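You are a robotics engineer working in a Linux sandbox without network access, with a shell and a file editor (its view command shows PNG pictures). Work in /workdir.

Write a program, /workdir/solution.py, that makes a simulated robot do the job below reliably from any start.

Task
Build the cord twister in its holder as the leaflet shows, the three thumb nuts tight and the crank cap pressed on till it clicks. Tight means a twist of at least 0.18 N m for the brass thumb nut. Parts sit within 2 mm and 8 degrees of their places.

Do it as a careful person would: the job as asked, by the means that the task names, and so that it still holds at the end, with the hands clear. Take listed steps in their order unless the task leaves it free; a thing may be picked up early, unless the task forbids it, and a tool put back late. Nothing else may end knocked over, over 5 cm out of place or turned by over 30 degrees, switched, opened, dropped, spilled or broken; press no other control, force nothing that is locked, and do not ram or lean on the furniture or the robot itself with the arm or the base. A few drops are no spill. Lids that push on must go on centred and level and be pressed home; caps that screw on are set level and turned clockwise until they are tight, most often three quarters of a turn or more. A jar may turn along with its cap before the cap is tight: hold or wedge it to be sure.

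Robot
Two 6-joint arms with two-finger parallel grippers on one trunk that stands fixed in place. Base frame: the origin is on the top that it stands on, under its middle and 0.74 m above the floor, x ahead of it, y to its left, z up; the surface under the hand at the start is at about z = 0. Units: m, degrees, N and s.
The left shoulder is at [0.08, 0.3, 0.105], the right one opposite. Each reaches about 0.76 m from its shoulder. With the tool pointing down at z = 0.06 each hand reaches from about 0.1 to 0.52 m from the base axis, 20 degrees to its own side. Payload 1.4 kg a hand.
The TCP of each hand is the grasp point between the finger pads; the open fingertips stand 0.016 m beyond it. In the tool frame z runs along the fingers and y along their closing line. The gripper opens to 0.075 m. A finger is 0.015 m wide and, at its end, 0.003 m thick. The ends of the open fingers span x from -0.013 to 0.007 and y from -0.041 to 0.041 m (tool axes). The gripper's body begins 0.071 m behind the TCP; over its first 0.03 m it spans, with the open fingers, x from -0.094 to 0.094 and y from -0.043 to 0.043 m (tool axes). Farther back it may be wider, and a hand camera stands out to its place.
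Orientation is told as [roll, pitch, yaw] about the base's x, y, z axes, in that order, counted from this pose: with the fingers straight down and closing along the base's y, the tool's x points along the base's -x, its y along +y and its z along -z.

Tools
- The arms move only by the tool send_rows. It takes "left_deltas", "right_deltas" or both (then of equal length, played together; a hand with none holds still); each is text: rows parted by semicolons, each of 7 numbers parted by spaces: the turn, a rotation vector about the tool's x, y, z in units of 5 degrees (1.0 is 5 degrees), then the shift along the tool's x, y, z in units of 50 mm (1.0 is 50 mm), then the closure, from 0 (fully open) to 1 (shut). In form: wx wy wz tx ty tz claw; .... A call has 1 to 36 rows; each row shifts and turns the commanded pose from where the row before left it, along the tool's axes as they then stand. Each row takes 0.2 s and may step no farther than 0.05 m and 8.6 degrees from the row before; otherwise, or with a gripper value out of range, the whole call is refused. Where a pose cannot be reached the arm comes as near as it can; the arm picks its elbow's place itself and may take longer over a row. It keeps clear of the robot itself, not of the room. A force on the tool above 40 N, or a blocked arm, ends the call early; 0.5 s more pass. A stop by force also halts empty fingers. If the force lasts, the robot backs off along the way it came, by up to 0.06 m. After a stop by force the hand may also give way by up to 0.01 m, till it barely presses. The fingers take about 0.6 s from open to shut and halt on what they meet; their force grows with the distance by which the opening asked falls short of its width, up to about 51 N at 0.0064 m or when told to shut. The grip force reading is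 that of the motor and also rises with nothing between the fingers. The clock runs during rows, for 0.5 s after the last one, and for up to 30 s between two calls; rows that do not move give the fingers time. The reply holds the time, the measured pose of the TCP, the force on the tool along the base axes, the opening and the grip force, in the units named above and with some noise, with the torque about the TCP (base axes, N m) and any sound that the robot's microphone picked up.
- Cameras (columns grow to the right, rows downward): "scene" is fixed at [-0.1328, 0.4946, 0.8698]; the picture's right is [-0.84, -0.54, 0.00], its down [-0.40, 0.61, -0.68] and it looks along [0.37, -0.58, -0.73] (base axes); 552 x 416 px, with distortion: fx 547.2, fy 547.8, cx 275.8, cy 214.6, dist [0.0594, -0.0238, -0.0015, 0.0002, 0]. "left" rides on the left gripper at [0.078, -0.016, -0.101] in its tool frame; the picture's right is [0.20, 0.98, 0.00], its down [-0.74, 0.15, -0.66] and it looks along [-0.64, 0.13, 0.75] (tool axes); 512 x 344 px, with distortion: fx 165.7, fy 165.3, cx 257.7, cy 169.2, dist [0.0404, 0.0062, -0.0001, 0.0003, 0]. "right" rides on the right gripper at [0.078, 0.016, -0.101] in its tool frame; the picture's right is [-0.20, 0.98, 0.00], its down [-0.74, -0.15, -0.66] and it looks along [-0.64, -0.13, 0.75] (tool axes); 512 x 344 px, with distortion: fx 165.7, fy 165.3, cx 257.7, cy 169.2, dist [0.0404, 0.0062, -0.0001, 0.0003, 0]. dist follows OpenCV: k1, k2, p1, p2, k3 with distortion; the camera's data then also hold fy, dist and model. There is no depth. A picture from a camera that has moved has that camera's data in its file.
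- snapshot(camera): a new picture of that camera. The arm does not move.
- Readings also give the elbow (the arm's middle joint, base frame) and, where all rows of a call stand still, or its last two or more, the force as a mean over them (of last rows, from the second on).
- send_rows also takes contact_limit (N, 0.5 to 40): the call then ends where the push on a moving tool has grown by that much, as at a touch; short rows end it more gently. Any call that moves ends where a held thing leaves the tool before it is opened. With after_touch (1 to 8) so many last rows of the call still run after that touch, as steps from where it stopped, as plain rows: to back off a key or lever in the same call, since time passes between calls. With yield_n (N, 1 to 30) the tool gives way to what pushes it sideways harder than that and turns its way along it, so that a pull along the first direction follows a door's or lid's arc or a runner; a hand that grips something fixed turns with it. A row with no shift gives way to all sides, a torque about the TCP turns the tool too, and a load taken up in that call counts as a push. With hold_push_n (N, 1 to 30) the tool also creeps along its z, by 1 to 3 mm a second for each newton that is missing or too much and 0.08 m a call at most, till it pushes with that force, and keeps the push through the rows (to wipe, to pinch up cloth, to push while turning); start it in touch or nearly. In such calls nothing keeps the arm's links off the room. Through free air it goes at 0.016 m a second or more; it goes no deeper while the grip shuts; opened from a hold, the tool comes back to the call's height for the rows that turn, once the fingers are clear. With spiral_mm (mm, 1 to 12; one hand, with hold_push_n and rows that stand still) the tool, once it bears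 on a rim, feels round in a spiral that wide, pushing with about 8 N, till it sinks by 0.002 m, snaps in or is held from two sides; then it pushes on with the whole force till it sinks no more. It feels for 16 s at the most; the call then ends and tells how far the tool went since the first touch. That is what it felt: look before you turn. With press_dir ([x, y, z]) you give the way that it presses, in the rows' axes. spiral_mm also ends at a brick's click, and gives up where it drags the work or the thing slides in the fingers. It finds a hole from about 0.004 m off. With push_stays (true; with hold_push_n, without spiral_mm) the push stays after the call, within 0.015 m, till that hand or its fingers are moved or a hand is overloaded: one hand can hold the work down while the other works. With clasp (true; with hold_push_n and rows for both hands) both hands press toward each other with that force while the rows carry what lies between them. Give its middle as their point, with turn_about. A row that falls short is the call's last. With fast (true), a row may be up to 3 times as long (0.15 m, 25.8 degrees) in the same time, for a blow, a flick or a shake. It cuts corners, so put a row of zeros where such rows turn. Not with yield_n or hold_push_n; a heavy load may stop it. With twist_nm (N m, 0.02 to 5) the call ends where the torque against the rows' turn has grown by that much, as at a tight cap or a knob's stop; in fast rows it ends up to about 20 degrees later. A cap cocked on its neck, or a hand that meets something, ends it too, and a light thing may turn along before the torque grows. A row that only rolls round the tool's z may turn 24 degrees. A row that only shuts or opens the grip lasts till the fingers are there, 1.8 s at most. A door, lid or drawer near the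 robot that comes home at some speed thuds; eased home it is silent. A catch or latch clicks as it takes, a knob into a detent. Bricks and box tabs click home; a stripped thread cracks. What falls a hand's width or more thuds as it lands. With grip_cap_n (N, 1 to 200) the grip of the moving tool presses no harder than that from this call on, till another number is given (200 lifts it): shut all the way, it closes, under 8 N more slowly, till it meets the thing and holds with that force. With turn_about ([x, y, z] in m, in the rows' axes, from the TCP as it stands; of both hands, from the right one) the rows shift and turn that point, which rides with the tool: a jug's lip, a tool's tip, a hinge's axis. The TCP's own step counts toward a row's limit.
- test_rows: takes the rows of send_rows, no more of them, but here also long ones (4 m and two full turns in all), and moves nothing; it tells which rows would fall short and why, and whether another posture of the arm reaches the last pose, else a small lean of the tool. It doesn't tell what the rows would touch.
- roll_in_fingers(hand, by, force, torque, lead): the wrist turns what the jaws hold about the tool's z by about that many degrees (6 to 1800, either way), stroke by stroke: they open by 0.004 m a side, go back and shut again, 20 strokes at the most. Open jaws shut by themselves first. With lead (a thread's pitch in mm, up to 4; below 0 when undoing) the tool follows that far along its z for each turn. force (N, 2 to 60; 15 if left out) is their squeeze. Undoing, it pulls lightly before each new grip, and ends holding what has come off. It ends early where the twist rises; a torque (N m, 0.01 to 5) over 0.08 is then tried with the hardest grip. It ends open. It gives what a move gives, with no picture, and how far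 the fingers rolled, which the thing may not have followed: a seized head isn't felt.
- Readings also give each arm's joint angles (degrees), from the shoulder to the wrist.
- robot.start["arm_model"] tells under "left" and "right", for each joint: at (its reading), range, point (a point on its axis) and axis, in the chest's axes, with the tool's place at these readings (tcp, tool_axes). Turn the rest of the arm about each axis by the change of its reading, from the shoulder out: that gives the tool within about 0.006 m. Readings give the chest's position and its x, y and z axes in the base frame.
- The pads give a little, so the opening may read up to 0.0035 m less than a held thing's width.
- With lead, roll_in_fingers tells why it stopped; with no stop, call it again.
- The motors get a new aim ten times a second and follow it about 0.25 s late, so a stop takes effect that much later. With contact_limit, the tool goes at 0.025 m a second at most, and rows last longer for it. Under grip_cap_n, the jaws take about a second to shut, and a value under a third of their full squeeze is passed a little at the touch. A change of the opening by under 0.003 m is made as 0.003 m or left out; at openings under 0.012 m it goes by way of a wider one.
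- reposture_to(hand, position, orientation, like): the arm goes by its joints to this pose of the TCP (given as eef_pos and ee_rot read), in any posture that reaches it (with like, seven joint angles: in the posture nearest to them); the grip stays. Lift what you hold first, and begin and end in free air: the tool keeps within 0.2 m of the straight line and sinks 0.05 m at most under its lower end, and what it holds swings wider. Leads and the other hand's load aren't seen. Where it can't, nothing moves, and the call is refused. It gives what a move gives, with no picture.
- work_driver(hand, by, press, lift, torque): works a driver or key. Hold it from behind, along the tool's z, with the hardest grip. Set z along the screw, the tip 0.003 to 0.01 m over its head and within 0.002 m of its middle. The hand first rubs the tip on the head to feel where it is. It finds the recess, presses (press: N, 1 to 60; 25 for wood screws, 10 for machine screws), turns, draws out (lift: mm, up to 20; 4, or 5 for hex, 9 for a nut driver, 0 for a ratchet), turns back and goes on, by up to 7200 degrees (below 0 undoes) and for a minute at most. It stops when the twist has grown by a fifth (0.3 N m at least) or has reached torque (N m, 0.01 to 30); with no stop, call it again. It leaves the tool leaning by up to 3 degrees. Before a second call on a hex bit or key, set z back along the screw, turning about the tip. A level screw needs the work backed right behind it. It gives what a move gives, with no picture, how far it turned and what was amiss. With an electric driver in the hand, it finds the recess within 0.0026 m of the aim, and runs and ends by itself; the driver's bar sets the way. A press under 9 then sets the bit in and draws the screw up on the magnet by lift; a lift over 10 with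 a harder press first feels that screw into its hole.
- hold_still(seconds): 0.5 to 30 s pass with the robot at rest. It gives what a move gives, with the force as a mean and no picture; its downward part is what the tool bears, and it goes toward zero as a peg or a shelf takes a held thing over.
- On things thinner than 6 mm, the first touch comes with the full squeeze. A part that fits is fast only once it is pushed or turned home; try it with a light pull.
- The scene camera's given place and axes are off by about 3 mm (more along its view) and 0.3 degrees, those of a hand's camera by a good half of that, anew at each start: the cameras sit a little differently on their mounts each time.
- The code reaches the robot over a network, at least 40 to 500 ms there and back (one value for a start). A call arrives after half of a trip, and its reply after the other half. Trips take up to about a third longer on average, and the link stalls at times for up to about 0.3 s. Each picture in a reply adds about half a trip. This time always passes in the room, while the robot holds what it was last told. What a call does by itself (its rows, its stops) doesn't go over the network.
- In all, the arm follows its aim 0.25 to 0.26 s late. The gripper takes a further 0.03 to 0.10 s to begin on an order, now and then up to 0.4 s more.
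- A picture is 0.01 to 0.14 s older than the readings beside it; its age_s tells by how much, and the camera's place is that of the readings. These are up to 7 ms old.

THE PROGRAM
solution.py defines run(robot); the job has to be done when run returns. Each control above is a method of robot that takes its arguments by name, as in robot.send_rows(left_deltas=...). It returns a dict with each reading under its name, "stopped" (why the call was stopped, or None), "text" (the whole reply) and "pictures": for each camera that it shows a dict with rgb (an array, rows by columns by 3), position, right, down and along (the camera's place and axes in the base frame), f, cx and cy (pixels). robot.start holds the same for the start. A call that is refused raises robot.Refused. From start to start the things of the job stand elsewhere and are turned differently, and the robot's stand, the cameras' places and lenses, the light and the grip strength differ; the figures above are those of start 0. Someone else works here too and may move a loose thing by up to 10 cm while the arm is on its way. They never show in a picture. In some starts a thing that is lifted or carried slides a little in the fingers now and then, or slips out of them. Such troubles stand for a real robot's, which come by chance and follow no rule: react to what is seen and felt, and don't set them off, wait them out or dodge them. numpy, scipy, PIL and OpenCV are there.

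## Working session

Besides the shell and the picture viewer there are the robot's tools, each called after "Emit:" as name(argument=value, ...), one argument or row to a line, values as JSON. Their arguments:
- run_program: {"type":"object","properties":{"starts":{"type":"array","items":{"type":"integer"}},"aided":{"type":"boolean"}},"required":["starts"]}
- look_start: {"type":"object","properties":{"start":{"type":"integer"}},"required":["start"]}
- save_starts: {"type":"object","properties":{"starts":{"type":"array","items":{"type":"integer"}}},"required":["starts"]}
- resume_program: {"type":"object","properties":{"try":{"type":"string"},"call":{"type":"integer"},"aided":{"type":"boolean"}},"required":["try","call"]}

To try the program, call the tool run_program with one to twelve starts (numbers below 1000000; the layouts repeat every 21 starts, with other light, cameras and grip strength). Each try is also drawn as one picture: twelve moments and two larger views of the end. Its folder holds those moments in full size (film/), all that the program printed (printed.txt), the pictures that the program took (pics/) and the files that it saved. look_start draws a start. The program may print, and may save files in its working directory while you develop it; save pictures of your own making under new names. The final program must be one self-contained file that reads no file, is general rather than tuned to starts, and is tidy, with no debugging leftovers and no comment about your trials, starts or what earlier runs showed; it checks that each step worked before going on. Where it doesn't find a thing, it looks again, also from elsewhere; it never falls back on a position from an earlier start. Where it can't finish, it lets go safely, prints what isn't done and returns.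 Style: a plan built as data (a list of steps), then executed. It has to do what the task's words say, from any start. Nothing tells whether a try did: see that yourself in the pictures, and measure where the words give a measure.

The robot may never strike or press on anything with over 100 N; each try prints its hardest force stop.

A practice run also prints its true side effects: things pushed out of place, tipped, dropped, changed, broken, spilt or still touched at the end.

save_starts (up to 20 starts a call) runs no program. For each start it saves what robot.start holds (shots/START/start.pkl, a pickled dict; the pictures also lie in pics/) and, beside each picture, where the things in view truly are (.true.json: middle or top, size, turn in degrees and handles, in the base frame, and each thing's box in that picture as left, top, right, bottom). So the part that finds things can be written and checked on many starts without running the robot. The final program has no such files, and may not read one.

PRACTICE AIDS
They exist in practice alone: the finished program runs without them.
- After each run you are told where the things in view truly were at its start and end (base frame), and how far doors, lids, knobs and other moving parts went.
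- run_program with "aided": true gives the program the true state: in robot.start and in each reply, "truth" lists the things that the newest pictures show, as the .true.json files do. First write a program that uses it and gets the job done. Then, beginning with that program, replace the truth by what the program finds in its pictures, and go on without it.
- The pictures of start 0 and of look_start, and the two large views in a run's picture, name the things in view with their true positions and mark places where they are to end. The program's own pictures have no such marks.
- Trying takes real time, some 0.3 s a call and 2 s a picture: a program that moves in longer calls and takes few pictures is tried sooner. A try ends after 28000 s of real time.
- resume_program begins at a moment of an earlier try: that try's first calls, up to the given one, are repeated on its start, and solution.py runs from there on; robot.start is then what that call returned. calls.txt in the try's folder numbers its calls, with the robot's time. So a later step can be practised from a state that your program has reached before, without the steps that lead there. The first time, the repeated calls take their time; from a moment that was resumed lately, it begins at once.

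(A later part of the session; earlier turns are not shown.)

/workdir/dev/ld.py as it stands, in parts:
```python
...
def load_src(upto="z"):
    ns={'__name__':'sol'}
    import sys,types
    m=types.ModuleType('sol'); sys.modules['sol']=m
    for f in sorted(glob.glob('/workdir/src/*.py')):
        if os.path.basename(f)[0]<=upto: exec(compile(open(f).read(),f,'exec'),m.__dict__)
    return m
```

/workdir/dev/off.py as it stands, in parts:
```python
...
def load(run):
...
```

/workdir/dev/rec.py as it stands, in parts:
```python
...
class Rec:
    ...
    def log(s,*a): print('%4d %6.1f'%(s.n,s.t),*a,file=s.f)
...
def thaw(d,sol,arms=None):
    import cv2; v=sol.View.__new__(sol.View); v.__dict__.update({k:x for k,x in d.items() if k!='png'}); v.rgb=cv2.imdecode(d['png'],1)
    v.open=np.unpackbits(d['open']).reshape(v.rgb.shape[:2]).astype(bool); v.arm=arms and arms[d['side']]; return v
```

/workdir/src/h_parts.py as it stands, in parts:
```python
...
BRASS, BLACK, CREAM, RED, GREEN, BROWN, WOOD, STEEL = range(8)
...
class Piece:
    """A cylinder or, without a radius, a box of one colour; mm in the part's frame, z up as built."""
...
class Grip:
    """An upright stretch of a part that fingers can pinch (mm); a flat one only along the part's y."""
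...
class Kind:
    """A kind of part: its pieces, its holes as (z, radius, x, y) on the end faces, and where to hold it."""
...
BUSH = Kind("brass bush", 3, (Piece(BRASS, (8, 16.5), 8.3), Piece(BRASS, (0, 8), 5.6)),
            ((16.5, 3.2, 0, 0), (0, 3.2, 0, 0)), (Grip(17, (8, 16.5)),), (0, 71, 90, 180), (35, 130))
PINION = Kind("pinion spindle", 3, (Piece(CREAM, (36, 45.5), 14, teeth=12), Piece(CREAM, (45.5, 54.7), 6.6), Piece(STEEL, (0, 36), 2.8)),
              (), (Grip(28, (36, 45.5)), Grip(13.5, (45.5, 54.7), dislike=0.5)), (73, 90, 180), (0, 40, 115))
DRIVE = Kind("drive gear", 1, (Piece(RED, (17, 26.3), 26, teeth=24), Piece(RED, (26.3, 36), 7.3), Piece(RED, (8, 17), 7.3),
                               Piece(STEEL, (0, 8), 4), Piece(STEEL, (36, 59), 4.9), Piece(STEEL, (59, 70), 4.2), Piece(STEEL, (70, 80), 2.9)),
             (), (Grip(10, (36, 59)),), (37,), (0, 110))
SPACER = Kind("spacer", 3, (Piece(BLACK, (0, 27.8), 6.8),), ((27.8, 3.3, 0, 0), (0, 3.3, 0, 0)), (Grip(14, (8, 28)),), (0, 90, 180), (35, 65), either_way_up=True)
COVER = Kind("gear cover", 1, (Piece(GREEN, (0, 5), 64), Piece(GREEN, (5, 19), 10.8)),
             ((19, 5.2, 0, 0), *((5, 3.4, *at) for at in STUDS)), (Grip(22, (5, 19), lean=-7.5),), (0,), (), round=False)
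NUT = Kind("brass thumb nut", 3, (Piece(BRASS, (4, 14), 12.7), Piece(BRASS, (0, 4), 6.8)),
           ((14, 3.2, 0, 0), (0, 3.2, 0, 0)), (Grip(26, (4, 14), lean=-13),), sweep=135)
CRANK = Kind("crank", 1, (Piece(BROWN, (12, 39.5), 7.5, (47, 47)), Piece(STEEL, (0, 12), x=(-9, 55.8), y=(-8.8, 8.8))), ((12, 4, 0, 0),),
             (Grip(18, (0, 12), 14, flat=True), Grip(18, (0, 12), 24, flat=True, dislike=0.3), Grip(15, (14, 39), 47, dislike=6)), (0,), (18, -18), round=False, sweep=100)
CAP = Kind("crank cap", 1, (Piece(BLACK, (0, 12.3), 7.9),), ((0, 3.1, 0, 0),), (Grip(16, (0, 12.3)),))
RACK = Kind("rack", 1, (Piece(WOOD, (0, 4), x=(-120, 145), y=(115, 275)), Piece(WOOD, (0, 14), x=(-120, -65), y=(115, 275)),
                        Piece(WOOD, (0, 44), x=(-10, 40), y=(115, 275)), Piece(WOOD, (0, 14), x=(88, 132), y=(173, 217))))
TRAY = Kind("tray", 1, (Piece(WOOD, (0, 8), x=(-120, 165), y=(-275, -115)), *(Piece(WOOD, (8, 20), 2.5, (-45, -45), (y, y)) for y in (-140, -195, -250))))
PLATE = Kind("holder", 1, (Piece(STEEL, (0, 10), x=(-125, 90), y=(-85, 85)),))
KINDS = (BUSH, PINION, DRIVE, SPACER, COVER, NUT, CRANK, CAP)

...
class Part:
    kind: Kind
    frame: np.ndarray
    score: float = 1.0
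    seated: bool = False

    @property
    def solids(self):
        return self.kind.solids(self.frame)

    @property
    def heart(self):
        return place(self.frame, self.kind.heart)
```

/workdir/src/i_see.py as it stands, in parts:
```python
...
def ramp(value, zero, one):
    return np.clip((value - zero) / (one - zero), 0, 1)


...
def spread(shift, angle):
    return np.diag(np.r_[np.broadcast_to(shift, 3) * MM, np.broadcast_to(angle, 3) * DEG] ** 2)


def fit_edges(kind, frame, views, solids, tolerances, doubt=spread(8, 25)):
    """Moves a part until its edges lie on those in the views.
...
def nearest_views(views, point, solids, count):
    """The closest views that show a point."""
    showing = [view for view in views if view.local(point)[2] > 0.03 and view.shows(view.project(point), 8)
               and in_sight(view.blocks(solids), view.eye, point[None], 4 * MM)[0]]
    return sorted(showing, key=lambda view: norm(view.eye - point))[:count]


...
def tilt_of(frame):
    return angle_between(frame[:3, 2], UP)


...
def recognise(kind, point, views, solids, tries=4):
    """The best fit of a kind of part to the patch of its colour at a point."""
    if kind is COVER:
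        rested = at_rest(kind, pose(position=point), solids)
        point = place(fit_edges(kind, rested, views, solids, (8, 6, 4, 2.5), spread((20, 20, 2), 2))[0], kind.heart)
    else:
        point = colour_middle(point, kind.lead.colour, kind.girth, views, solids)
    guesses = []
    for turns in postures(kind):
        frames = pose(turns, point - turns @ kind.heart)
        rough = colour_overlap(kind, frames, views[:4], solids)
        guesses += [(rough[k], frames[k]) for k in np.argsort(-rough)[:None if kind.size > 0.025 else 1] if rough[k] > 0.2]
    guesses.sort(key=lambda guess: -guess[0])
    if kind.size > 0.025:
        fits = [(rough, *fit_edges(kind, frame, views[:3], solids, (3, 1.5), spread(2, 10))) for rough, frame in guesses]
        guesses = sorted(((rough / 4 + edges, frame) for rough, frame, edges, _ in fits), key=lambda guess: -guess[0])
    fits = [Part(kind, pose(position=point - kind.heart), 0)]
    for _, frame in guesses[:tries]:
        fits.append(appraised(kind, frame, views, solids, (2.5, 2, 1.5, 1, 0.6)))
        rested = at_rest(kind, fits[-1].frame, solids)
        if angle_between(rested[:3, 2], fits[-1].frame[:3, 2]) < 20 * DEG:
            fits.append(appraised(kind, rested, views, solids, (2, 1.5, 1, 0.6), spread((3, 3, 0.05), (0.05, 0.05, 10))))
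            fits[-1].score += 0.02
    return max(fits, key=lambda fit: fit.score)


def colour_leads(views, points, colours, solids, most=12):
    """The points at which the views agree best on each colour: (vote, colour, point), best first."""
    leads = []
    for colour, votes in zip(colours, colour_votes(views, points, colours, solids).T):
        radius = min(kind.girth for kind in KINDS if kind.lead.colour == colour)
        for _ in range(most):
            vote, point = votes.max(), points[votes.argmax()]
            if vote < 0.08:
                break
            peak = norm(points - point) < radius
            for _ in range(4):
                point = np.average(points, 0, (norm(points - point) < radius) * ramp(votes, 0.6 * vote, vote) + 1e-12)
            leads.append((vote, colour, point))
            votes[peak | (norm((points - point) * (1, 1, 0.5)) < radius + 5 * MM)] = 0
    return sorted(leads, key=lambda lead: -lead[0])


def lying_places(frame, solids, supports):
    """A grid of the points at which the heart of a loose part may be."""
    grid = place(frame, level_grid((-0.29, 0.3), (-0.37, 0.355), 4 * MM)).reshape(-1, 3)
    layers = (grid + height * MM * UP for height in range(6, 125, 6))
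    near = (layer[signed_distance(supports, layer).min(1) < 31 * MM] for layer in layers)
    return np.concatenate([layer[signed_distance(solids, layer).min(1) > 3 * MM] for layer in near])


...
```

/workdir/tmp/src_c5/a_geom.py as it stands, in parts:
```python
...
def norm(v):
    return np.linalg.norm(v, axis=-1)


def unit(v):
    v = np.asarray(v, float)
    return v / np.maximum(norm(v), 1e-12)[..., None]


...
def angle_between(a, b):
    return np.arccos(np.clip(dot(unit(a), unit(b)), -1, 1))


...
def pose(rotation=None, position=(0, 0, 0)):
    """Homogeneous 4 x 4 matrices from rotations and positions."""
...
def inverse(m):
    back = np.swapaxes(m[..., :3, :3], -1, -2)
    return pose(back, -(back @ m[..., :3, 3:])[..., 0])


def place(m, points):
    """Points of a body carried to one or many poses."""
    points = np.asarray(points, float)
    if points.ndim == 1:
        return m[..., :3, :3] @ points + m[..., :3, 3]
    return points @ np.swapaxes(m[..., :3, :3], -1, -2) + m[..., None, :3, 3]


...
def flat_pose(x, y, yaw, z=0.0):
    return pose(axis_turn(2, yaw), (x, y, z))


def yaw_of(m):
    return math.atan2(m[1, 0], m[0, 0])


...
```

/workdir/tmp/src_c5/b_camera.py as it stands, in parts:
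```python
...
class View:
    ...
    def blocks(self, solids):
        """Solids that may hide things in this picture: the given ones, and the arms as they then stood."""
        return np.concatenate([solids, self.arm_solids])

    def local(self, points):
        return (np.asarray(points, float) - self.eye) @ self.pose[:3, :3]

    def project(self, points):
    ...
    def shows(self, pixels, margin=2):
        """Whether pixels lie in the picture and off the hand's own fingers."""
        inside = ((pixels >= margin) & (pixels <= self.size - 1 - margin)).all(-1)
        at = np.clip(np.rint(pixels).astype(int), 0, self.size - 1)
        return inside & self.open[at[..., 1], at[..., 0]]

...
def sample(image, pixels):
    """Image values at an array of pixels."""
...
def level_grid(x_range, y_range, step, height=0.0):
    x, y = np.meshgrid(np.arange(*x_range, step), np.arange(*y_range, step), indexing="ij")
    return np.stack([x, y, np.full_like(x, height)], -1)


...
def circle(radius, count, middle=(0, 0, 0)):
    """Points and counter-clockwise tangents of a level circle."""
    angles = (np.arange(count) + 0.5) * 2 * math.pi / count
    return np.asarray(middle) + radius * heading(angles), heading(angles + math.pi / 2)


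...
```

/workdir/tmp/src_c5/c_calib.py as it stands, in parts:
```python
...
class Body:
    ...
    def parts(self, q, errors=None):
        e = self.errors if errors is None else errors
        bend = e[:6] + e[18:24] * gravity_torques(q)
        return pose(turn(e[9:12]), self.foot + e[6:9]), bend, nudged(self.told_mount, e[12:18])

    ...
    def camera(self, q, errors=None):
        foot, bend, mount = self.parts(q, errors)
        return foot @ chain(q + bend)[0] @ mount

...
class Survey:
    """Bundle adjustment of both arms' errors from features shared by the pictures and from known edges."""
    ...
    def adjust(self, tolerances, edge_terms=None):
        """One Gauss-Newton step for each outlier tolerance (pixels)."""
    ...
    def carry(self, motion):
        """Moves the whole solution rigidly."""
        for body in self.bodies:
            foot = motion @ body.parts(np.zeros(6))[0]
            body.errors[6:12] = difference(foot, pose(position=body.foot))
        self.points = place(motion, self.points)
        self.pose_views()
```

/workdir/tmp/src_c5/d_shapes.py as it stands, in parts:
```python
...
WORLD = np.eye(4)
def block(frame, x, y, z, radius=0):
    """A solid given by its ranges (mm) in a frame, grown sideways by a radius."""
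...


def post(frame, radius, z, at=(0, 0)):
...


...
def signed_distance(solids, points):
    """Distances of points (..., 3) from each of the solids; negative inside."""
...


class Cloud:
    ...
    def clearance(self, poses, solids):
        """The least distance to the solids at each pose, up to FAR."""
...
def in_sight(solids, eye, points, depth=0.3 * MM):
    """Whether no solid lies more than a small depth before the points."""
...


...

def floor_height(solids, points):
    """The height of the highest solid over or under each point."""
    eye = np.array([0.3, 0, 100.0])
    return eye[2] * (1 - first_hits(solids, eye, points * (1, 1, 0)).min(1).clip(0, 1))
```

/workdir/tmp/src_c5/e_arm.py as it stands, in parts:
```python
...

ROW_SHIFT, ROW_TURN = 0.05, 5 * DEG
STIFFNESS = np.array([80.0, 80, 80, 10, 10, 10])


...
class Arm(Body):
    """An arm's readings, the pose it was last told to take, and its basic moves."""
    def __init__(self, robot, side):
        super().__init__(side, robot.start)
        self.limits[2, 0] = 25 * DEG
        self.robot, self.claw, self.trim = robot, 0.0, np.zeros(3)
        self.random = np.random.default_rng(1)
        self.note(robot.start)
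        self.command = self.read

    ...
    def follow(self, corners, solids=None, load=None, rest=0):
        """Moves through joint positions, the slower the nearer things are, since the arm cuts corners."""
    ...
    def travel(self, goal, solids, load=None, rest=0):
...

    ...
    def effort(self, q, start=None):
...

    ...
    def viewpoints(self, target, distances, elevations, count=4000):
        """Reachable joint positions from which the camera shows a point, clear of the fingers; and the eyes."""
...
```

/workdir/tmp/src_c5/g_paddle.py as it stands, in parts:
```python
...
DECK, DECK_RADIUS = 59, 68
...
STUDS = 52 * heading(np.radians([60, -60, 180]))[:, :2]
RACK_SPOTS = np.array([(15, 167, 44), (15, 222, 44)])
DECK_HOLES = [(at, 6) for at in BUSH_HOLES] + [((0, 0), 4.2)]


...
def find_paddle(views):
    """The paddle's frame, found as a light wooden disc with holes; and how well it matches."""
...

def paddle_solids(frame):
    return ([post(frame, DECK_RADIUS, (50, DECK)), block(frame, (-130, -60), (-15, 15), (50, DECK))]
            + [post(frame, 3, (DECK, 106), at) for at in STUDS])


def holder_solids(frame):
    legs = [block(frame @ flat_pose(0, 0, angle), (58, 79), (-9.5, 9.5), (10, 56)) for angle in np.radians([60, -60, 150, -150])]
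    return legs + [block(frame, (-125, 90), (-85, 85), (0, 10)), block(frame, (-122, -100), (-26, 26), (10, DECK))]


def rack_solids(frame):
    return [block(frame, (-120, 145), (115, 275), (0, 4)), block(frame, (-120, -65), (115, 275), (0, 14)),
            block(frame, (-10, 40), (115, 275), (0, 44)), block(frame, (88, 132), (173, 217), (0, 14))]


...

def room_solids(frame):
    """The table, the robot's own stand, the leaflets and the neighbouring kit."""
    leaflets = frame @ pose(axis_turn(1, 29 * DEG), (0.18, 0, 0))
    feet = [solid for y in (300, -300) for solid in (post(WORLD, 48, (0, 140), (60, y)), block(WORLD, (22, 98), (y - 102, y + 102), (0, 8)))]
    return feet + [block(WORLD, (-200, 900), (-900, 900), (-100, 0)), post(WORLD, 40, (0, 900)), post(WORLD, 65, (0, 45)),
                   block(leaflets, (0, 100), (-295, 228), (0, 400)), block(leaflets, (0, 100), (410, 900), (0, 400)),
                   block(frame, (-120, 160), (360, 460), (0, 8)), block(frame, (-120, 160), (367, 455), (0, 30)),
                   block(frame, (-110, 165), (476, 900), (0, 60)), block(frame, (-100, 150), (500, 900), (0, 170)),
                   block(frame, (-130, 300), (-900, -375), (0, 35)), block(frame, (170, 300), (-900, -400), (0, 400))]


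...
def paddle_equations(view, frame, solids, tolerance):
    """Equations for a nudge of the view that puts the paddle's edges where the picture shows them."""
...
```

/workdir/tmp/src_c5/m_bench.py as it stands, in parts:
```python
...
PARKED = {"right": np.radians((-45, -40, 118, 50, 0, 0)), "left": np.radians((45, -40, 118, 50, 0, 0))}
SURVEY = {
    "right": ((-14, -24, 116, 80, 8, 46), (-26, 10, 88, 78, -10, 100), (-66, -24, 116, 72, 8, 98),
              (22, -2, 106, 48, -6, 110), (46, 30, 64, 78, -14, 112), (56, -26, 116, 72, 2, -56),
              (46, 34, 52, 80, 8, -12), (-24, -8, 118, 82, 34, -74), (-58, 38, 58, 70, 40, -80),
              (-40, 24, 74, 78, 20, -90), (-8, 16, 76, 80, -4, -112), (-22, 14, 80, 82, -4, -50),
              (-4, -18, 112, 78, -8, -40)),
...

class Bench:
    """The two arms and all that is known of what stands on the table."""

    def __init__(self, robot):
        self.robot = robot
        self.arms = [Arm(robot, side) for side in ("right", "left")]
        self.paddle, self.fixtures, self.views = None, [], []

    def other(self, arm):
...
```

```bash
cd /workdir; cat > /tmp/show.py <<'P'
import re,sys
t=open(sys.argv[1]+'/out.txt').read()
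t=re.sub(r'\n(?! *\d+ +\d+\.\d )',' ',t); t=re.sub(r' +',' ',t).replace('[ ','[').replace(' ]',']').replace('np.float64','')
for l in t.split('\n'): print(l.strip()[:int(sys.argv[2])])
P
cp /tmp/show.py dev/show.py; for r in 029 031; do echo == $r; python dev/show.py runs/${r}_start2 150 | head -24; done; echo; python dev/show.py runs/035_start2 170 | head -30;  python dev/show.py runs/037_start2 150 | head -14
```

```text
== 029
2 391.8 ph 4.5 [-0.17 -0.51 16.56 0.26 -0.08 0.27]
4 395.0 sink 1.5 9 0 [-0.8 1.01 6.03 0.97 0.25 0.06] [-1.7 0.7 0.6] 0.0
4 395.0 truth [('indle', [329, -87, 58], 164.0, 0), ('indle', [330, -23, 58], 116.0, 0), ('indle', [384, -55, 59], -19.0, 0), (' gear', [347, -55, 98]
6 397.0 sink 2 0 0 [-0.27 0.28 -0.81 0.61 -0. 0.07] [-1.1 0.3 2.1] 0.01
8 399.0 sink 4 0 0 [-0.28 0.23 -0.91 0.67 0.01 -0.02] [1.1 -0.6 3.] 0.03
12 403.5 after [0.4 -0.07 -0.86 0.17 -0.65 -0.] 0.76
12 403.5 truth [('indle', [329, -87, 59], 158.0, 0), ('indle', [330, -24, 59], 118.0, 0), ('indle', [384, -55, 59], -19.0, 0), (' gear', [347, -56, 91
14 408.0 truth [(' gear', [347, -56, 91], -130.0, 0)]
14 408.0 STATE s3 call 14
== 031
2 522.5 z 48 [-0.35 0.65 45.77 -0.22 0.69 -0.3] [1.6 0.8 -0.2] [(91, -130.0, 0), (143, -90.0, 1)]
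4 523.9 z 45 [-0.22 0.79 43.04 -0.24 0.7 -0.27] [2.4 1.8 0.4] [(91, -130.0, 0), (140, -90.0, 1)]
6 525.3 z 42 [0.03 1.09 39.96 -0.32 0.76 -0.23] [1.7 1.8 -0.4] [(91, -130.0, 0), (137, -90.0, 1)]
8 526.7 z 39 [-0.19 0.91 36.27 -0.31 0.8 -0.19] [1.6 2.3 1.2] [(91, -130.0, 0), (133, -90.0, 1)]
10 528.2 z 36 [-0.45 0.65 32.73 -0.32 0.78 -0.2] [1.6 1.8 1.2] [(91, -130.0, 0), (129, -90.0, 1)]
12 529.6 z 33 [-1.01 0.35 30.82 -0.32 0.79 -0.18] [2.4 1.6 -0.1] [(91, -130.0, 0), (127, -90.0, 1)]
14 531.0 z 30 [-0.71 0.62 29.37 -0.23 0.58 -0.21] [1.5 1.3 0.2] [(91, -130.0, 0), (126, -90.0, 1)]
16 532.6 z 26 [-0.38 0.46 24.93 -0.28 0.69 0.03] [1.2 0.5 -0.5] [(91, -130.0, 0), (122, -90.0, 1)]
18 534.0 z 22 [-0.56 0.27 21.28 -0.29 0.67 0.04] [1.3 1.1 1.1] [(91, -130.0, 0), (118, -90.0, 1)]
20 535.4 z 19 [-0.37 0.26 16.74 -0.3 0.65 -0.01] [1.9 2.3 0.6] [(91, -130.0, 0), (114, -90.0, 1)]
22 536.9 z 16 [-0.26 0.02 14.74 -0.24 0.63 0.1] [0.5 2.1 -0.4] [(91, -130.0, 0), (112, -90.0, 1)]
24 538.3 z 13 [-0.25 0.07 11.6 -0.21 0.53 0.08] [0.9 1.2 0.3] [(91, -130.0, 0), (108, -90.0, 1)]
26 539.7 z 10 [0.1 0.19 9.4 -0.18 0.54 0.1] [1.7 1.3 0.] [(91, -130.0, 0), (106, -90.0, 1)]
28 541.1 z 6 [0.19 0.06 2.92 -0.22 0.62 0.08] [2.1 1. -0.1] [(91, -130.0, 0), (100, -90.0, 1)]
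30 542.5 z 3 [0.14 0.04 0.9 -0.12 0.46 0.08] [2.5 2.3 0.2] [(91, -130.0, 0), (98, -90.0, 1)]
32 543.9 z 0 [0.39 0.21 -0.04 -0.14 0.49 0.06] [2.5 1.6 2.8] [(91, -130.0, 0), (97, -90.0, 1)]
32 543.9 STATE s4c call 32
32 543.9 [2.38 -1.35 2.]
34 545.7 sink 3 0 0 [0.3 0.18 -0.36 0.04 0.28 0.13] [-0.9 -0.4 1.] 0.01
39 553.5 truth [(' gear', [347, -56, 91], -130.0, 0), ('cover', [348, -55, 96], -90.0, 0)]
39 553.5 STATE s5 call 39

20 777.4 stroke 0 None [-0.84 1.49 -3.37 -1.26 0.22 -179.98] -0.0:0.03 0.2:0.08 -0.0:0.04 -0.1:0.10 -0.1:0.05 0.2:0.08 0.0:0.01 0.2:0.07 0.1:0.09 0.2:0.01 0.0:0.02 -0.1:0
40 806.4 stroke 1 None [-1.7 2.87 -3.52 -0.92 1.74 -179.57] 0.0:0.05 -0.0:-0.02 0.1:0.06 0.4:0.04 0.2:0.06 0.2:0.07 0.3:0.10 0.2:-0.02 -0.0:0.09 0.4:0.07 0.1:0.04 0.5:0.1
60 835.0 stroke 2 None [-2.48 4.29 -4.75 -0.84 2.25 -179.55] 0.1:0.07 0.0:0.09 -0.0:0.02 0.2:0.11 0.3:0.05 0.2:0.06 0.4:0.12 0.4:0.10 0.5:0.07 0.5:0.07 0.7:0.08 0.8:0.11 
68 849.4 stroke 3 None [-0.55 -5.29 -3.63 -0.57 0.18 -34.22] 0.7:0.09 1.1:0.14 1.5:0.19 [([296, -55, 99], 50.0, 0)] [([347, -56, 96], -90.0, 0)]
68 849.4 STATE s5d call 68
71 851.7 1.5 0.3 0.15 [([296, -55, 99], 50.0, 0)] [([347, -56, 96], -90.0, 0)]
73 853.2 3.0 1.2 0.21 [([296, -55, 99], 49.0, 0)] [([347, -56, 96], -90.0, 0)]
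75 854.7 4.5 2.7 0.2 [([296, -55, 99], 48.0, 0)] [([347, -56, 96], -90.0, 0)]
77 856.2 6.0 3.7 0.21 [([296, -55, 99], 47.0, 0)] [([347, -56, 96], -91.0, 0)]
79 857.6 7.5 5.2 0.25 [([296, -55, 99], 45.0, 0)] [([347, -56, 96], -91.0, 0)]
81 859.1 9.0 6.7 0.32 [([296, -55, 99], 44.0, 0)] [([347, -56, 96], -91.0, 0)]
83 860.6 10.5 7.8 0.29 [([296, -55, 99], 43.0, 0)] [([347, -56, 96], -91.0, 0)]
85 862.1 12.0 9.3 0.31 [([296, -55, 99], 41.0, 0)] [([347, -56, 96], -91.0, 0)]
87 863.6 13.5 10.8 0.38 [([296, -55, 99], 40.0, 0)] [([347, -56, 96], -91.0, 0)]
89 865.0 15.0 12.1 0.34 [([296, -55, 99], 38.0, 0)] [([347, -56, 96], -91.0, 0)]
91 866.5 16.5 13.3 0.42 [([296, -55, 99], 37.0, 0)] [([347, -56, 96], -91.0, 0)]
93 867.9 18.0 14.5 0.39 [([296, -55, 99], 36.0, 0)] [([347, -56, 96], -91.0, 0)]
95 869.5 19.5 16.0 0.42 [([296, -55, 99], 35.0, 0)] [([347, -56, 96], -91.0, 0)]
97 871.0 21.0 17.2 0.46 [([296, -55, 99], 33.0, 0)] [([347, -56, 96], -91.0, 0)]
99 872.5 22.5 18.4 0.44 [([296, -55, 99], 32.0, 0)] [([347, -56, 96], -91.0, 0)]
0 0.0 MOVE crank right 0.2 grip 18 [-12.31 0. 22.72] leans 7 7 camx -0.1 [140.93 100.4 0.]
2 559.0 refit crank [0.02 0.99 0.12 -0.2 0.08 -0.22] 0.48
8 565.0 grip [1.01 0.13 0.44 0.2 -0.3 0.14] open 16.8 54.4 after [0.63 -0.02 0.75 0.05 0.08 0.19]
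16 580.5 laid [-2.9 -3.51 -0.2 0.34 -0.6 -0.06] 0.48
16 580.5 MOVE crank left 3.9 grip 18 [26.78 -0. 7.39] leans 29 29 camx -0.5 [338. -56. 110.]
19 592.4 refit crank [-0.19 0.07 -0.17 0.07 -0.12 0.33] 0.31
23 596.8 grip [-0.44 -0.23 0. -0.17 0.18 -0.37] open 16.8 53.7 after [-0.32 -0.43 0.07 -0.22 0.06 -0.33]
26 601.9 inhand reg [-0.74 -0.21 -0.14] fit [-0.97 -0.09 -0.11 0.05 -0.59 -0.05] 0.42 sd [0.94 0.25 0.57]
26 601.9 truth [(' gear', [347, -56, 91], -130.0, 0), ('crank', [366, -53, 161], 9.0, 1)]
26 601.9 STATE s6a call 26
28 603.2 hover [-4.61 -1.7 -3.44 -0.09 0.2 -0.45]
30 606.1 peck 0 [0.1 -0.1 -0.01] [-1.07 1.21 -6.54 1.01 1. -0.33] [-0.3 1.8 -1.3]
32 608.0 sink 2 11 0 [-0.25 0.22 12.5 -0.16 0.16 -0.22] [4.2 -8.4 6.] 0.0
32 608.0 truth [(' gear', [347, -55, 91], -130.0, 0), ('crank', [370, -51, 142], 9.0, 1)]
```

```bash
cd /workdir; export OMP_NUM_THREADS=1 OPENBLAS_NUM_THREADS=1; python - <<'P'
s=open('src/g_paddle.py').read()
i=s.index('def paddle_solids'); j=s.index('def holder_solids'); s=s[:i]+s[j:]
i=s.index('def rack_solids'); j=s.index('def room_solids'); s=s[:i]+s[j:]
s=s.replace("RACK_SPOTS = np.array([(15, 167, 44), (15, 222, 44)])\n","RACK_SPOTS = np.array([(15, 167, 44), (15, 222, 44)])\nTABLE = block(WORLD, (-200, 900), (-900, 900), (-100, 0))\n")
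s=s.replace('''"""The table, the robot's own stand, the leaflets and the neighbouring kit."""''','''"""The robot's own stand, the leaflets and the neighbouring kits."""''')
s=s.replace("[block(WORLD, (-200, 900), (-900, 900), (-100, 0)), post(WORLD, 40","[post(WORLD, 40")
open('src/g_paddle.py','w').write(s)
s=open('src/h_parts.py').read()
i=s.index('PLATE = '); j=s.index('KINDS = (')
s=s[:i]+'''PADDLE = Kind("paddle", 1, (Piece(WOOD, (50, DECK), DECK_RADIUS), Piece(WOOD, (50, DECK), x=(-130, -60), y=(-15, 15)),
                            *(Piece(STEEL, (DECK, 106), 3, (x, x), (y, y)) for x, y in STUDS)),
              tuple((DECK, radius, *at) for at, radius in DECK_HOLES), (Grip(30, (50, DECK), -84, flat=True),), (0,), (), round=False)
'''+s[j:]
open('src/h_parts.py','w').write(s)
s=open('src/d_shapes.py').read()
s=s[:s.index('\n\ndef floor_height')]
open('src/d_shapes.py','w').write(s)
s=open('src/i_see.py').read()
s=s.replace('''def colour_leads(''','''def open_end(frame, views, solids):
    """Above zero if the views show the cap's hole at the lower end of its frame, below zero if at the upper."""
    total = 0
    for height, outward in ((0, -1), (CAP.height, 1)):
        middle = place(frame, height * UP)
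        for view in views:
            facing = outward * frame[:3, 2] @ unit(view.eye - middle)
            rings = [view.project(place(frame, circle(radius * MM, 16, height * UP)[0])) for radius in (0.6, 1.6, 5.3)]
            if facing > 0.45 and view.shows(rings[2]).all() and in_sight(view.blocks(solids), view.eye, middle[None], MM)[0]:
                inner, rim = np.mean(sample(view.rgb, np.array(rings[:2]))), np.median(sample(view.rgb, rings[2]))
                total -= outward * facing * np.clip(math.log((rim + 5) / (inner + 5)) - 0.15, -0.15, 0.3) * min(1, 0.15 / norm(view.eye - middle)) ** 2
    return total


def identify(colour, point, views, solids):
    """The part of a colour that best explains what the views show at a point."""
    views = nearest_views(views, point, solids, 6)
    part = max((recognise(kind, point, views, solids) for kind in KINDS if kind.lead.colour == colour), key=lambda part: part.score)
    if part.kind is CAP and open_end(part.frame, views, solids) < 0:
        part.frame = part.frame @ pose(TOOL_DOWN, CAP.height * UP)
    return part


def colour_leads(''')
s=s.replace('''    """The best fit of a kind of part to the patch of its colour at a point."""
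    if kind is COVER:''','''    """The best fit of a kind of part to the patch of its colour at a point."""
    fits = [Part(kind, pose(position=point - kind.heart), 0)]
    if len(views) < 2:
        return fits[0]
    if kind is COVER:''').replace('''    fits = [Part(kind, pose(position=point - kind.heart), 0)]
    for _, frame in guesses''','''    for _, frame in guesses''')
open('src/i_see.py','w').write(s)
s=open('src/m_bench.py').read()
s=s[:s.index('class Bench')]+'''SURE, LIKELY, FAINT = 0.64, 0.47, 0.3


class Bench:
    """The two arms and all that is known of what stands on the table."""

    def __init__(self, robot):
        self.arms = [Arm(robot, side) for side in ("right", "left")]
        self.random = np.random.default_rng(0)
        self.origin, self.paddle, self.rack = WORLD, None, None
        self.room, self.supports, self.parts, self.views = [], [TABLE], [], []

    def other(self, arm):
        return self.arms[arm is self.arms[0]]

    @property
    def free_arms(self):
        return [arm for arm in self.arms if not arm.held]

    def loose(self, kind=None):
        return [part for part in self.parts if not part.seated and part.kind in ((kind,) if kind else KINDS)]

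    def missing(self):
        return [kind for kind in KINDS if sum(part.kind is kind for part in self.parts) < kind.count]

    def solids(self, without=None):
        return np.array(self.room + self.supports + [solid for part in self.parts if part is not without for solid in part.solids])

    def obstacles(self, arm):
        """What an arm must keep clear of; while parts are missing, also the space that they might take."""
        unknown = [block(WORLD, (0, 900), (-900, 900), (0, 45))] if self.missing() else []
        if DRIVE in self.missing() or PINION in self.missing():
            unknown.append(block(self.origin, (-200, 200), (80, 480), (0, 90)))
        return np.array([*self.solids(arm.held), *self.other(arm).solids(), *unknown])

    def park(self, arm):
        if not arm.held and arm.effort(PARKED[arm.side]) > 0.1:
            arm.travel(PARKED[arm.side], self.obstacles(arm))

    def go(self, arm, q, load=None, rest=1):
        """Moves an arm to joint positions, with the other one out of its way."""
        self.park(self.other(arm))
        arm.travel(q, self.obstacles(arm), load, rest)

    def look(self, arm):
        view = arm.look()
        view.arm_solids = np.array(self.other(arm).solids())
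        return view

    def look_at(self, target, distance, elevations, unlike=(), along=None, arms=None):
        """Takes a picture of a point: from a side other than those of the given views, or along an axis."""
        choices = []
        for arm in arms or self.free_arms:
            q, eyes = arm.viewpoints(target, (distance, distance + 0.09), elevations)
            sights = unit(eyes - target)
            cost = 0.25 * arm.effort(q) + 8 * norm(eyes - target) + 0.6 * (arm.effort(PARKED[arm.side]) < 0.1)
            cost += sum(3 * ramp(angle_between(sights, view.eye - target), 70 * DEG, 0) ** 2 for view in unlike)
            cost += 0 if along is None else 5 * (1 - np.abs(sights @ along))
            solids = self.obstacles(arm) if self.other(arm).held else np.delete(self.obstacles(arm), self.span_of_other(arm), 0)
            hiding = self.solids()[signed_distance(self.solids(), target) > 3 * MM]
            for some in np.array_split(np.argsort(cost), 1 + len(cost) // 32):
                clear = [k for k in some[arm.clearance(q[some], solids) > 14 * MM] if in_sight(hiding, eyes[k], target[None], 6 * MM)[0]]
                if clear:
                    choices.append((cost[clear[0]], arm, q[clear[0]]))
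                    break
        if not choices:
            return []
        _, arm, q = min(choices, key=lambda choice: choice[0])
        self.go(arm, q, rest=2)
        return [self.look(arm)]

    def survey(self):
        """Looks over the table with both hands, finds the paddle and the boards, and learns where the arms truly are."""
        for arm in self.arms:
            arm.follow([arm.q - (0, 14 * DEG, 0, 0, 0, 0), PARKED[arm.side]])
        for arm in self.arms:
            for q in np.radians(SURVEY[arm.side]):
                arm.follow([q], rest=2)
                self.views.append(self.look(arm))
            arm.follow([PARKED[arm.side]])
        self.find_origin()
        for arm in self.arms:
            close = []
            for elevations in ((55, 85), (35, 55), (25, 40), (45, 70), (25, 45)):
                close += self.look_at(place(self.origin, DECK * MM * UP), 0.11, elevations, close, arms=[arm])
            self.views += close
        self.anchor(Survey(self.arms, self.views), (2, 1.5, 1, 0.7, 0.6, 0.5, 0.4))
        self.find_boards()

    def find_origin(self):
        survey = Survey(self.arms, self.views)
        survey.adjust((8, 6, 4, 3, 2, 1.5, 1, 0.7))
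        self.origin, match = find_paddle(self.views)
        if match < 0.5:
            raise Unfinished("the paddle was not found in its holder")
        survey.carry(pose(position=-self.origin[2, 3] * UP))
        self.origin[2, 3] = 0
        for tolerances in ((3, 2, 2), (1.5, 1), (1, 0.7)):
            self.anchor(survey, tolerances)
        self.room, self.supports = room_solids(self.origin), [TABLE] + holder_solids(self.origin)

    def anchor(self, survey, tolerances):
        """Ties the views to the paddle's edges, then turns the whole solution so that the arms' feet are where they belong."""
        solids = PADDLE.solids(self.origin)
        survey.adjust(tolerances, lambda view, tolerance: paddle_equations(view, self.origin, solids, tolerance))
        right, left = (arm.foot + arm.errors[6:9] for arm in self.arms)
        motion = pose(position=BASE_X * EX) @ inverse(flat_pose(*(right + left)[:2] / 2, math.atan2(right[0] - left[0], left[1] - right[1])))
        survey.carry(motion)
        self.origin = motion @ self.origin
        self.paddle = Part(PADDLE, self.origin, seated=True)
        self.parts = [self.paddle]

    def find_boards(self):
        """Learns each camera's colour cast from the grey table, and finds the loose boards beside the holder."""
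        ground = level_grid((0.12, 0.2), (-0.35, 0.2), 6 * MM).reshape(-1, 3)
        for arm in self.arms:
            shown = [(view, view.project(ground[view.local(ground)[:, 2] > 0])) for view in self.views if view.arm is arm]
            colours = np.concatenate([sample(view.rgb, pixels[view.shows(pixels)]) for view, pixels in shown])
            arm.tint = np.median(colours / colours[:, 1:2].clip(1), 0)
        self.room, self.supports = room_solids(self.origin), [TABLE] + holder_solids(self.origin)
        for kind in (TRAY, RACK):
            views = nearest_views(self.views, place(self.origin, kind.heart + 0.06 * UP), self.solids(), 12)
            self.rack = fit_edges(kind, self.origin, views, self.solids(), (8, 8, 6, 4, 3, 2, 1.5, 1), spread((20, 20, 0.05), (0.05, 0.05, 8)))[0]
            self.supports += kind.solids(self.rack)

    def admit(self, part):
        """Takes a found part into stock, unless it is known already or there are enough better ones of its kind."""
        if part.score > FAINT and all(signed_distance(other.solids, part.heart).min() > MM for other in self.parts):
            self.parts.append(part)
            if sum(other.kind is part.kind for other in self.parts) > part.kind.count:
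                self.parts.remove(min(self.loose(part.kind), key=lambda other: other.score))

    def search(self, views):
        """Finds missing parts in some views, and looks closely at the doubtful finds."""
        def wanted():
            return {kind.lead.colour for kind in self.missing() + [part.kind for part in self.loose() if part.score < LIKELY]}

        bearers = self.supports + [solid for part in self.parts if part.seated for solid in part.solids]
        for vote, colour, point in colour_leads(views, lying_places(self.origin, self.solids(), bearers), sorted(wanted()), self.solids()):
            if colour in wanted() and vote > 0.2 and all(signed_distance(part.solids, point).min() > 4 * MM for part in self.parts):
                self.admit(identify(colour, point, views, self.solids()))
        for part in sorted(self.loose(), key=lambda part: part.heart[1]):
            if part.score < LIKELY:
                self.inspect(part, views)

    def inspect(self, part, views=()):
        """Looks at a part from close by and recognises it anew. Gives what was found, if anything."""
        self.parts.remove(part)
        close, found = [], part
        for heights in (((55, 88), (30, 55)), ((25, 45), (40, 70))):
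            for elevations in heights:
                along = found.frame[:3, 2] if found.kind is CAP and elevations is heights[0] else None
                close += self.look_at(part.heart, 0.09 + 1.2 * part.kind.size, (25, 88) if along is not None else elevations, close, along)
            found = identify(part.kind.lead.colour, part.heart, [*close, *views], self.solids())
            if found.score > SURE or found.score < FAINT / 2:
                break
        found.inspected = True
        if found.score > (FAINT + LIKELY) / 2:
            found.score = max(found.score, LIKELY)
            self.admit(found)
        return found if found in self.parts else None
'''
open('src/m_bench.py','w').write(s)
s=open('src/h_parts.py').read()
s=s.replace("    seated: bool = False\n","    seated: bool = False\n    inspected: bool = False\n")
open('src/h_parts.py','w').write(s)
s=open('src/e_arm.py').read()
s=s.replace('''

ROW_SHIFT''','''

class Unfinished(Exception):
    """The job cannot go on."""


ROW_SHIFT''').replace("self.robot, self.claw, self.trim = robot, 0.0, np.zeros(3)","self.robot, self.claw, self.trim, self.held = robot, 0.0, np.zeros(3), None")
open('src/e_arm.py','w').write(s)
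P
cat > tmp/t51.py <<'P'
import sys;sys.path.insert(0,'dev')
import ld;sol=ld.load_src();from sol import *
from rec import *
import glob
np.set_printoptions(precision=1,suppress=True,linewidth=200)
NAMES=('brass bush','pinion spindle','spacer','drive gear','gear cover','twister crank','brass thumb nut','crank cap'); KIND=dict(zip(NAMES,(BUSH,PINION,SPACER,DRIVE,COVER,CRANK,NUT,CAP)))
for run in sorted(glob.glob('runs/008_*'))[int(sys.argv[1])::2]:
    D=pickle.load(open(run+'/data.pkl','rb')); t0=time.process_time()
    class R: start=D['start']
    b=Bench(R); A={a.side:a for a in b.arms}; V=[thaw(d,sol,A) for d in D['views']]
    for v in V: v.pose=v.arm.camera(v.q); v.arm_solids=np.zeros((0,16)); v.__dict__.pop('white',None)
    b.views=V[:24]; b.find_origin(); b.views=V
    for v in V[24:]: v.pose=v.arm.camera(v.q)
    b.anchor(Survey(b.arms,b.views),(2,1.5,1,.7,.6,.5,.4)); b.find_boards(); t1=time.process_time(); ins=[]
    b.inspect=lambda p,v=():ins.append(p); b.search(b.views)
    M=b.origin@inverse(flat_pose(.348,round((b.origin[1,3]+.005)/.05)*.05-.005,0)); T={(t['name'],tuple(np.round(np.array(t['centre'])/.003))):t for v in V for t in getattr(v,'truth',None) or [] if t['name'] in KIND and 'centre' in t}; E=[]; o=[]
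    for t in T.values():
        k=KIND[t['name']]; c=(k.points.min(0)+k.points.max(0))/2; m=[(norm(place(p.frame,c)-place(M,t['centre'])),p) for p in b.parts if p.kind is k]; d,p=min(m,key=lambda x:x[0]) if m else (1,None)
        if d>.012: o.append('MISS '+k.name[-4:]); continue
        E.append(d/MM); tilt=tilt_of(p.frame)/DEG; e=abs(tilt-t['tilt']); e=min(e,abs(180-tilt-t['tilt'])) if k is SPACER else e
        if e>6: o.append('%s %.2f t%d/%d'%(k.name[-4:],p.score,tilt,t['tilt']))
    print(run[9:],'%.0f+%.0fs'%(t1-t0,time.process_time()-t1),b.origin[:2,3]/MM,'%.1f'%(yaw_of(b.origin)/DEG),'err',np.percentile(E,(50,90,100)),o,'inspect',['%s %.2f'%(p.kind.name[-4:],p.score) for p in ins],'unsure',sum(p.score<SURE for p in b.parts),flush=True)
P
python tmp/t51.py 0 > tmp/o0.txt 2>&1 & python tmp/t51.py 1 > tmp/o1.txt 2>&1; wait; cat tmp/o0.txt tmp/o1.txt | tr -d "'"
```

```text
Traceback (most recent call last):
  File "/workdir/tmp/t51.py", line 15, in <module>
    b.inspect=lambda p,v=():ins.append(p); b.search(b.views)
                                           ~~~~~~~~^^^^^^^^^
  File "/workdir/src/m_bench.py", line 158, in search
    self.admit(identify(colour, point, views, self.solids()))
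               ~~~~~~~~^^^^^^^^^^^^^^^^^^^^^^^^^^^^^^^^^^^^^
  File "/workdir/src/i_see.py", line 251, in identify
    part = max((recognise(kind, point, views, solids) for kind in KINDS if kind.lead.colour == colour), key=lambda part: part.score)
  File "/workdir/src/i_see.py", line 251, in <genexpr>
    part = max((recognise(kind, point, views, solids) for kind in KINDS if kind.lead.colour == colour), key=lambda part: part.score)
                ~~~~~~~~~^^^^^^^^^^^^^^^^^^^^^^^^^^^^
  File "/workdir/src/i_see.py", line 231, in recognise
    return max(fits, key=lambda fit: fit.score)
  File "/workdir/src/i_see.py", line 231, in <lambda>
    return max(fits, key=lambda fit: fit.score)
                                     ^^^^^^^^^
AttributeError: tuple object has no attribute score
Traceback (most recent call last):
  File "/workdir/tmp/t51.py", line 15, in <module>
    b.inspect=lambda p,v=():ins.append(p); b.search(b.views)
                                           ~~~~~~~~^^^^^^^^^
  File "/workdir/src/m_bench.py", line 158, in search
    self.admit(identify(colour, point, views, self.solids()))
               ~~~~~~~~^^^^^^^^^^^^^^^^^^^^^^^^^^^^^^^^^^^^^
  File "/workdir/src/i_see.py", line 251, in identify
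    part = max((recognise(kind, point, views, solids) for kind in KINDS if kind.lead.colour == colour), key=lambda part: part.score)
  File "/workdir/src/i_see.py", line 251, in <genexpr>
    part = max((recognise(kind, point, views, solids) for kind in KINDS if kind.lead.colour == colour), key=lambda part: part.score)
                ~~~~~~~~~^^^^^^^^^^^^^^^^^^^^^^^^^^^^
  File "/workdir/src/i_see.py", line 231, in recognise
    return max(fits, key=lambda fit: fit.score)
  File "/workdir/src/i_see.py", line 231, in <lambda>
    return max(fits, key=lambda fit: fit.score)
                                     ^^^^^^^^^
AttributeError: tuple object has no attribute score
```

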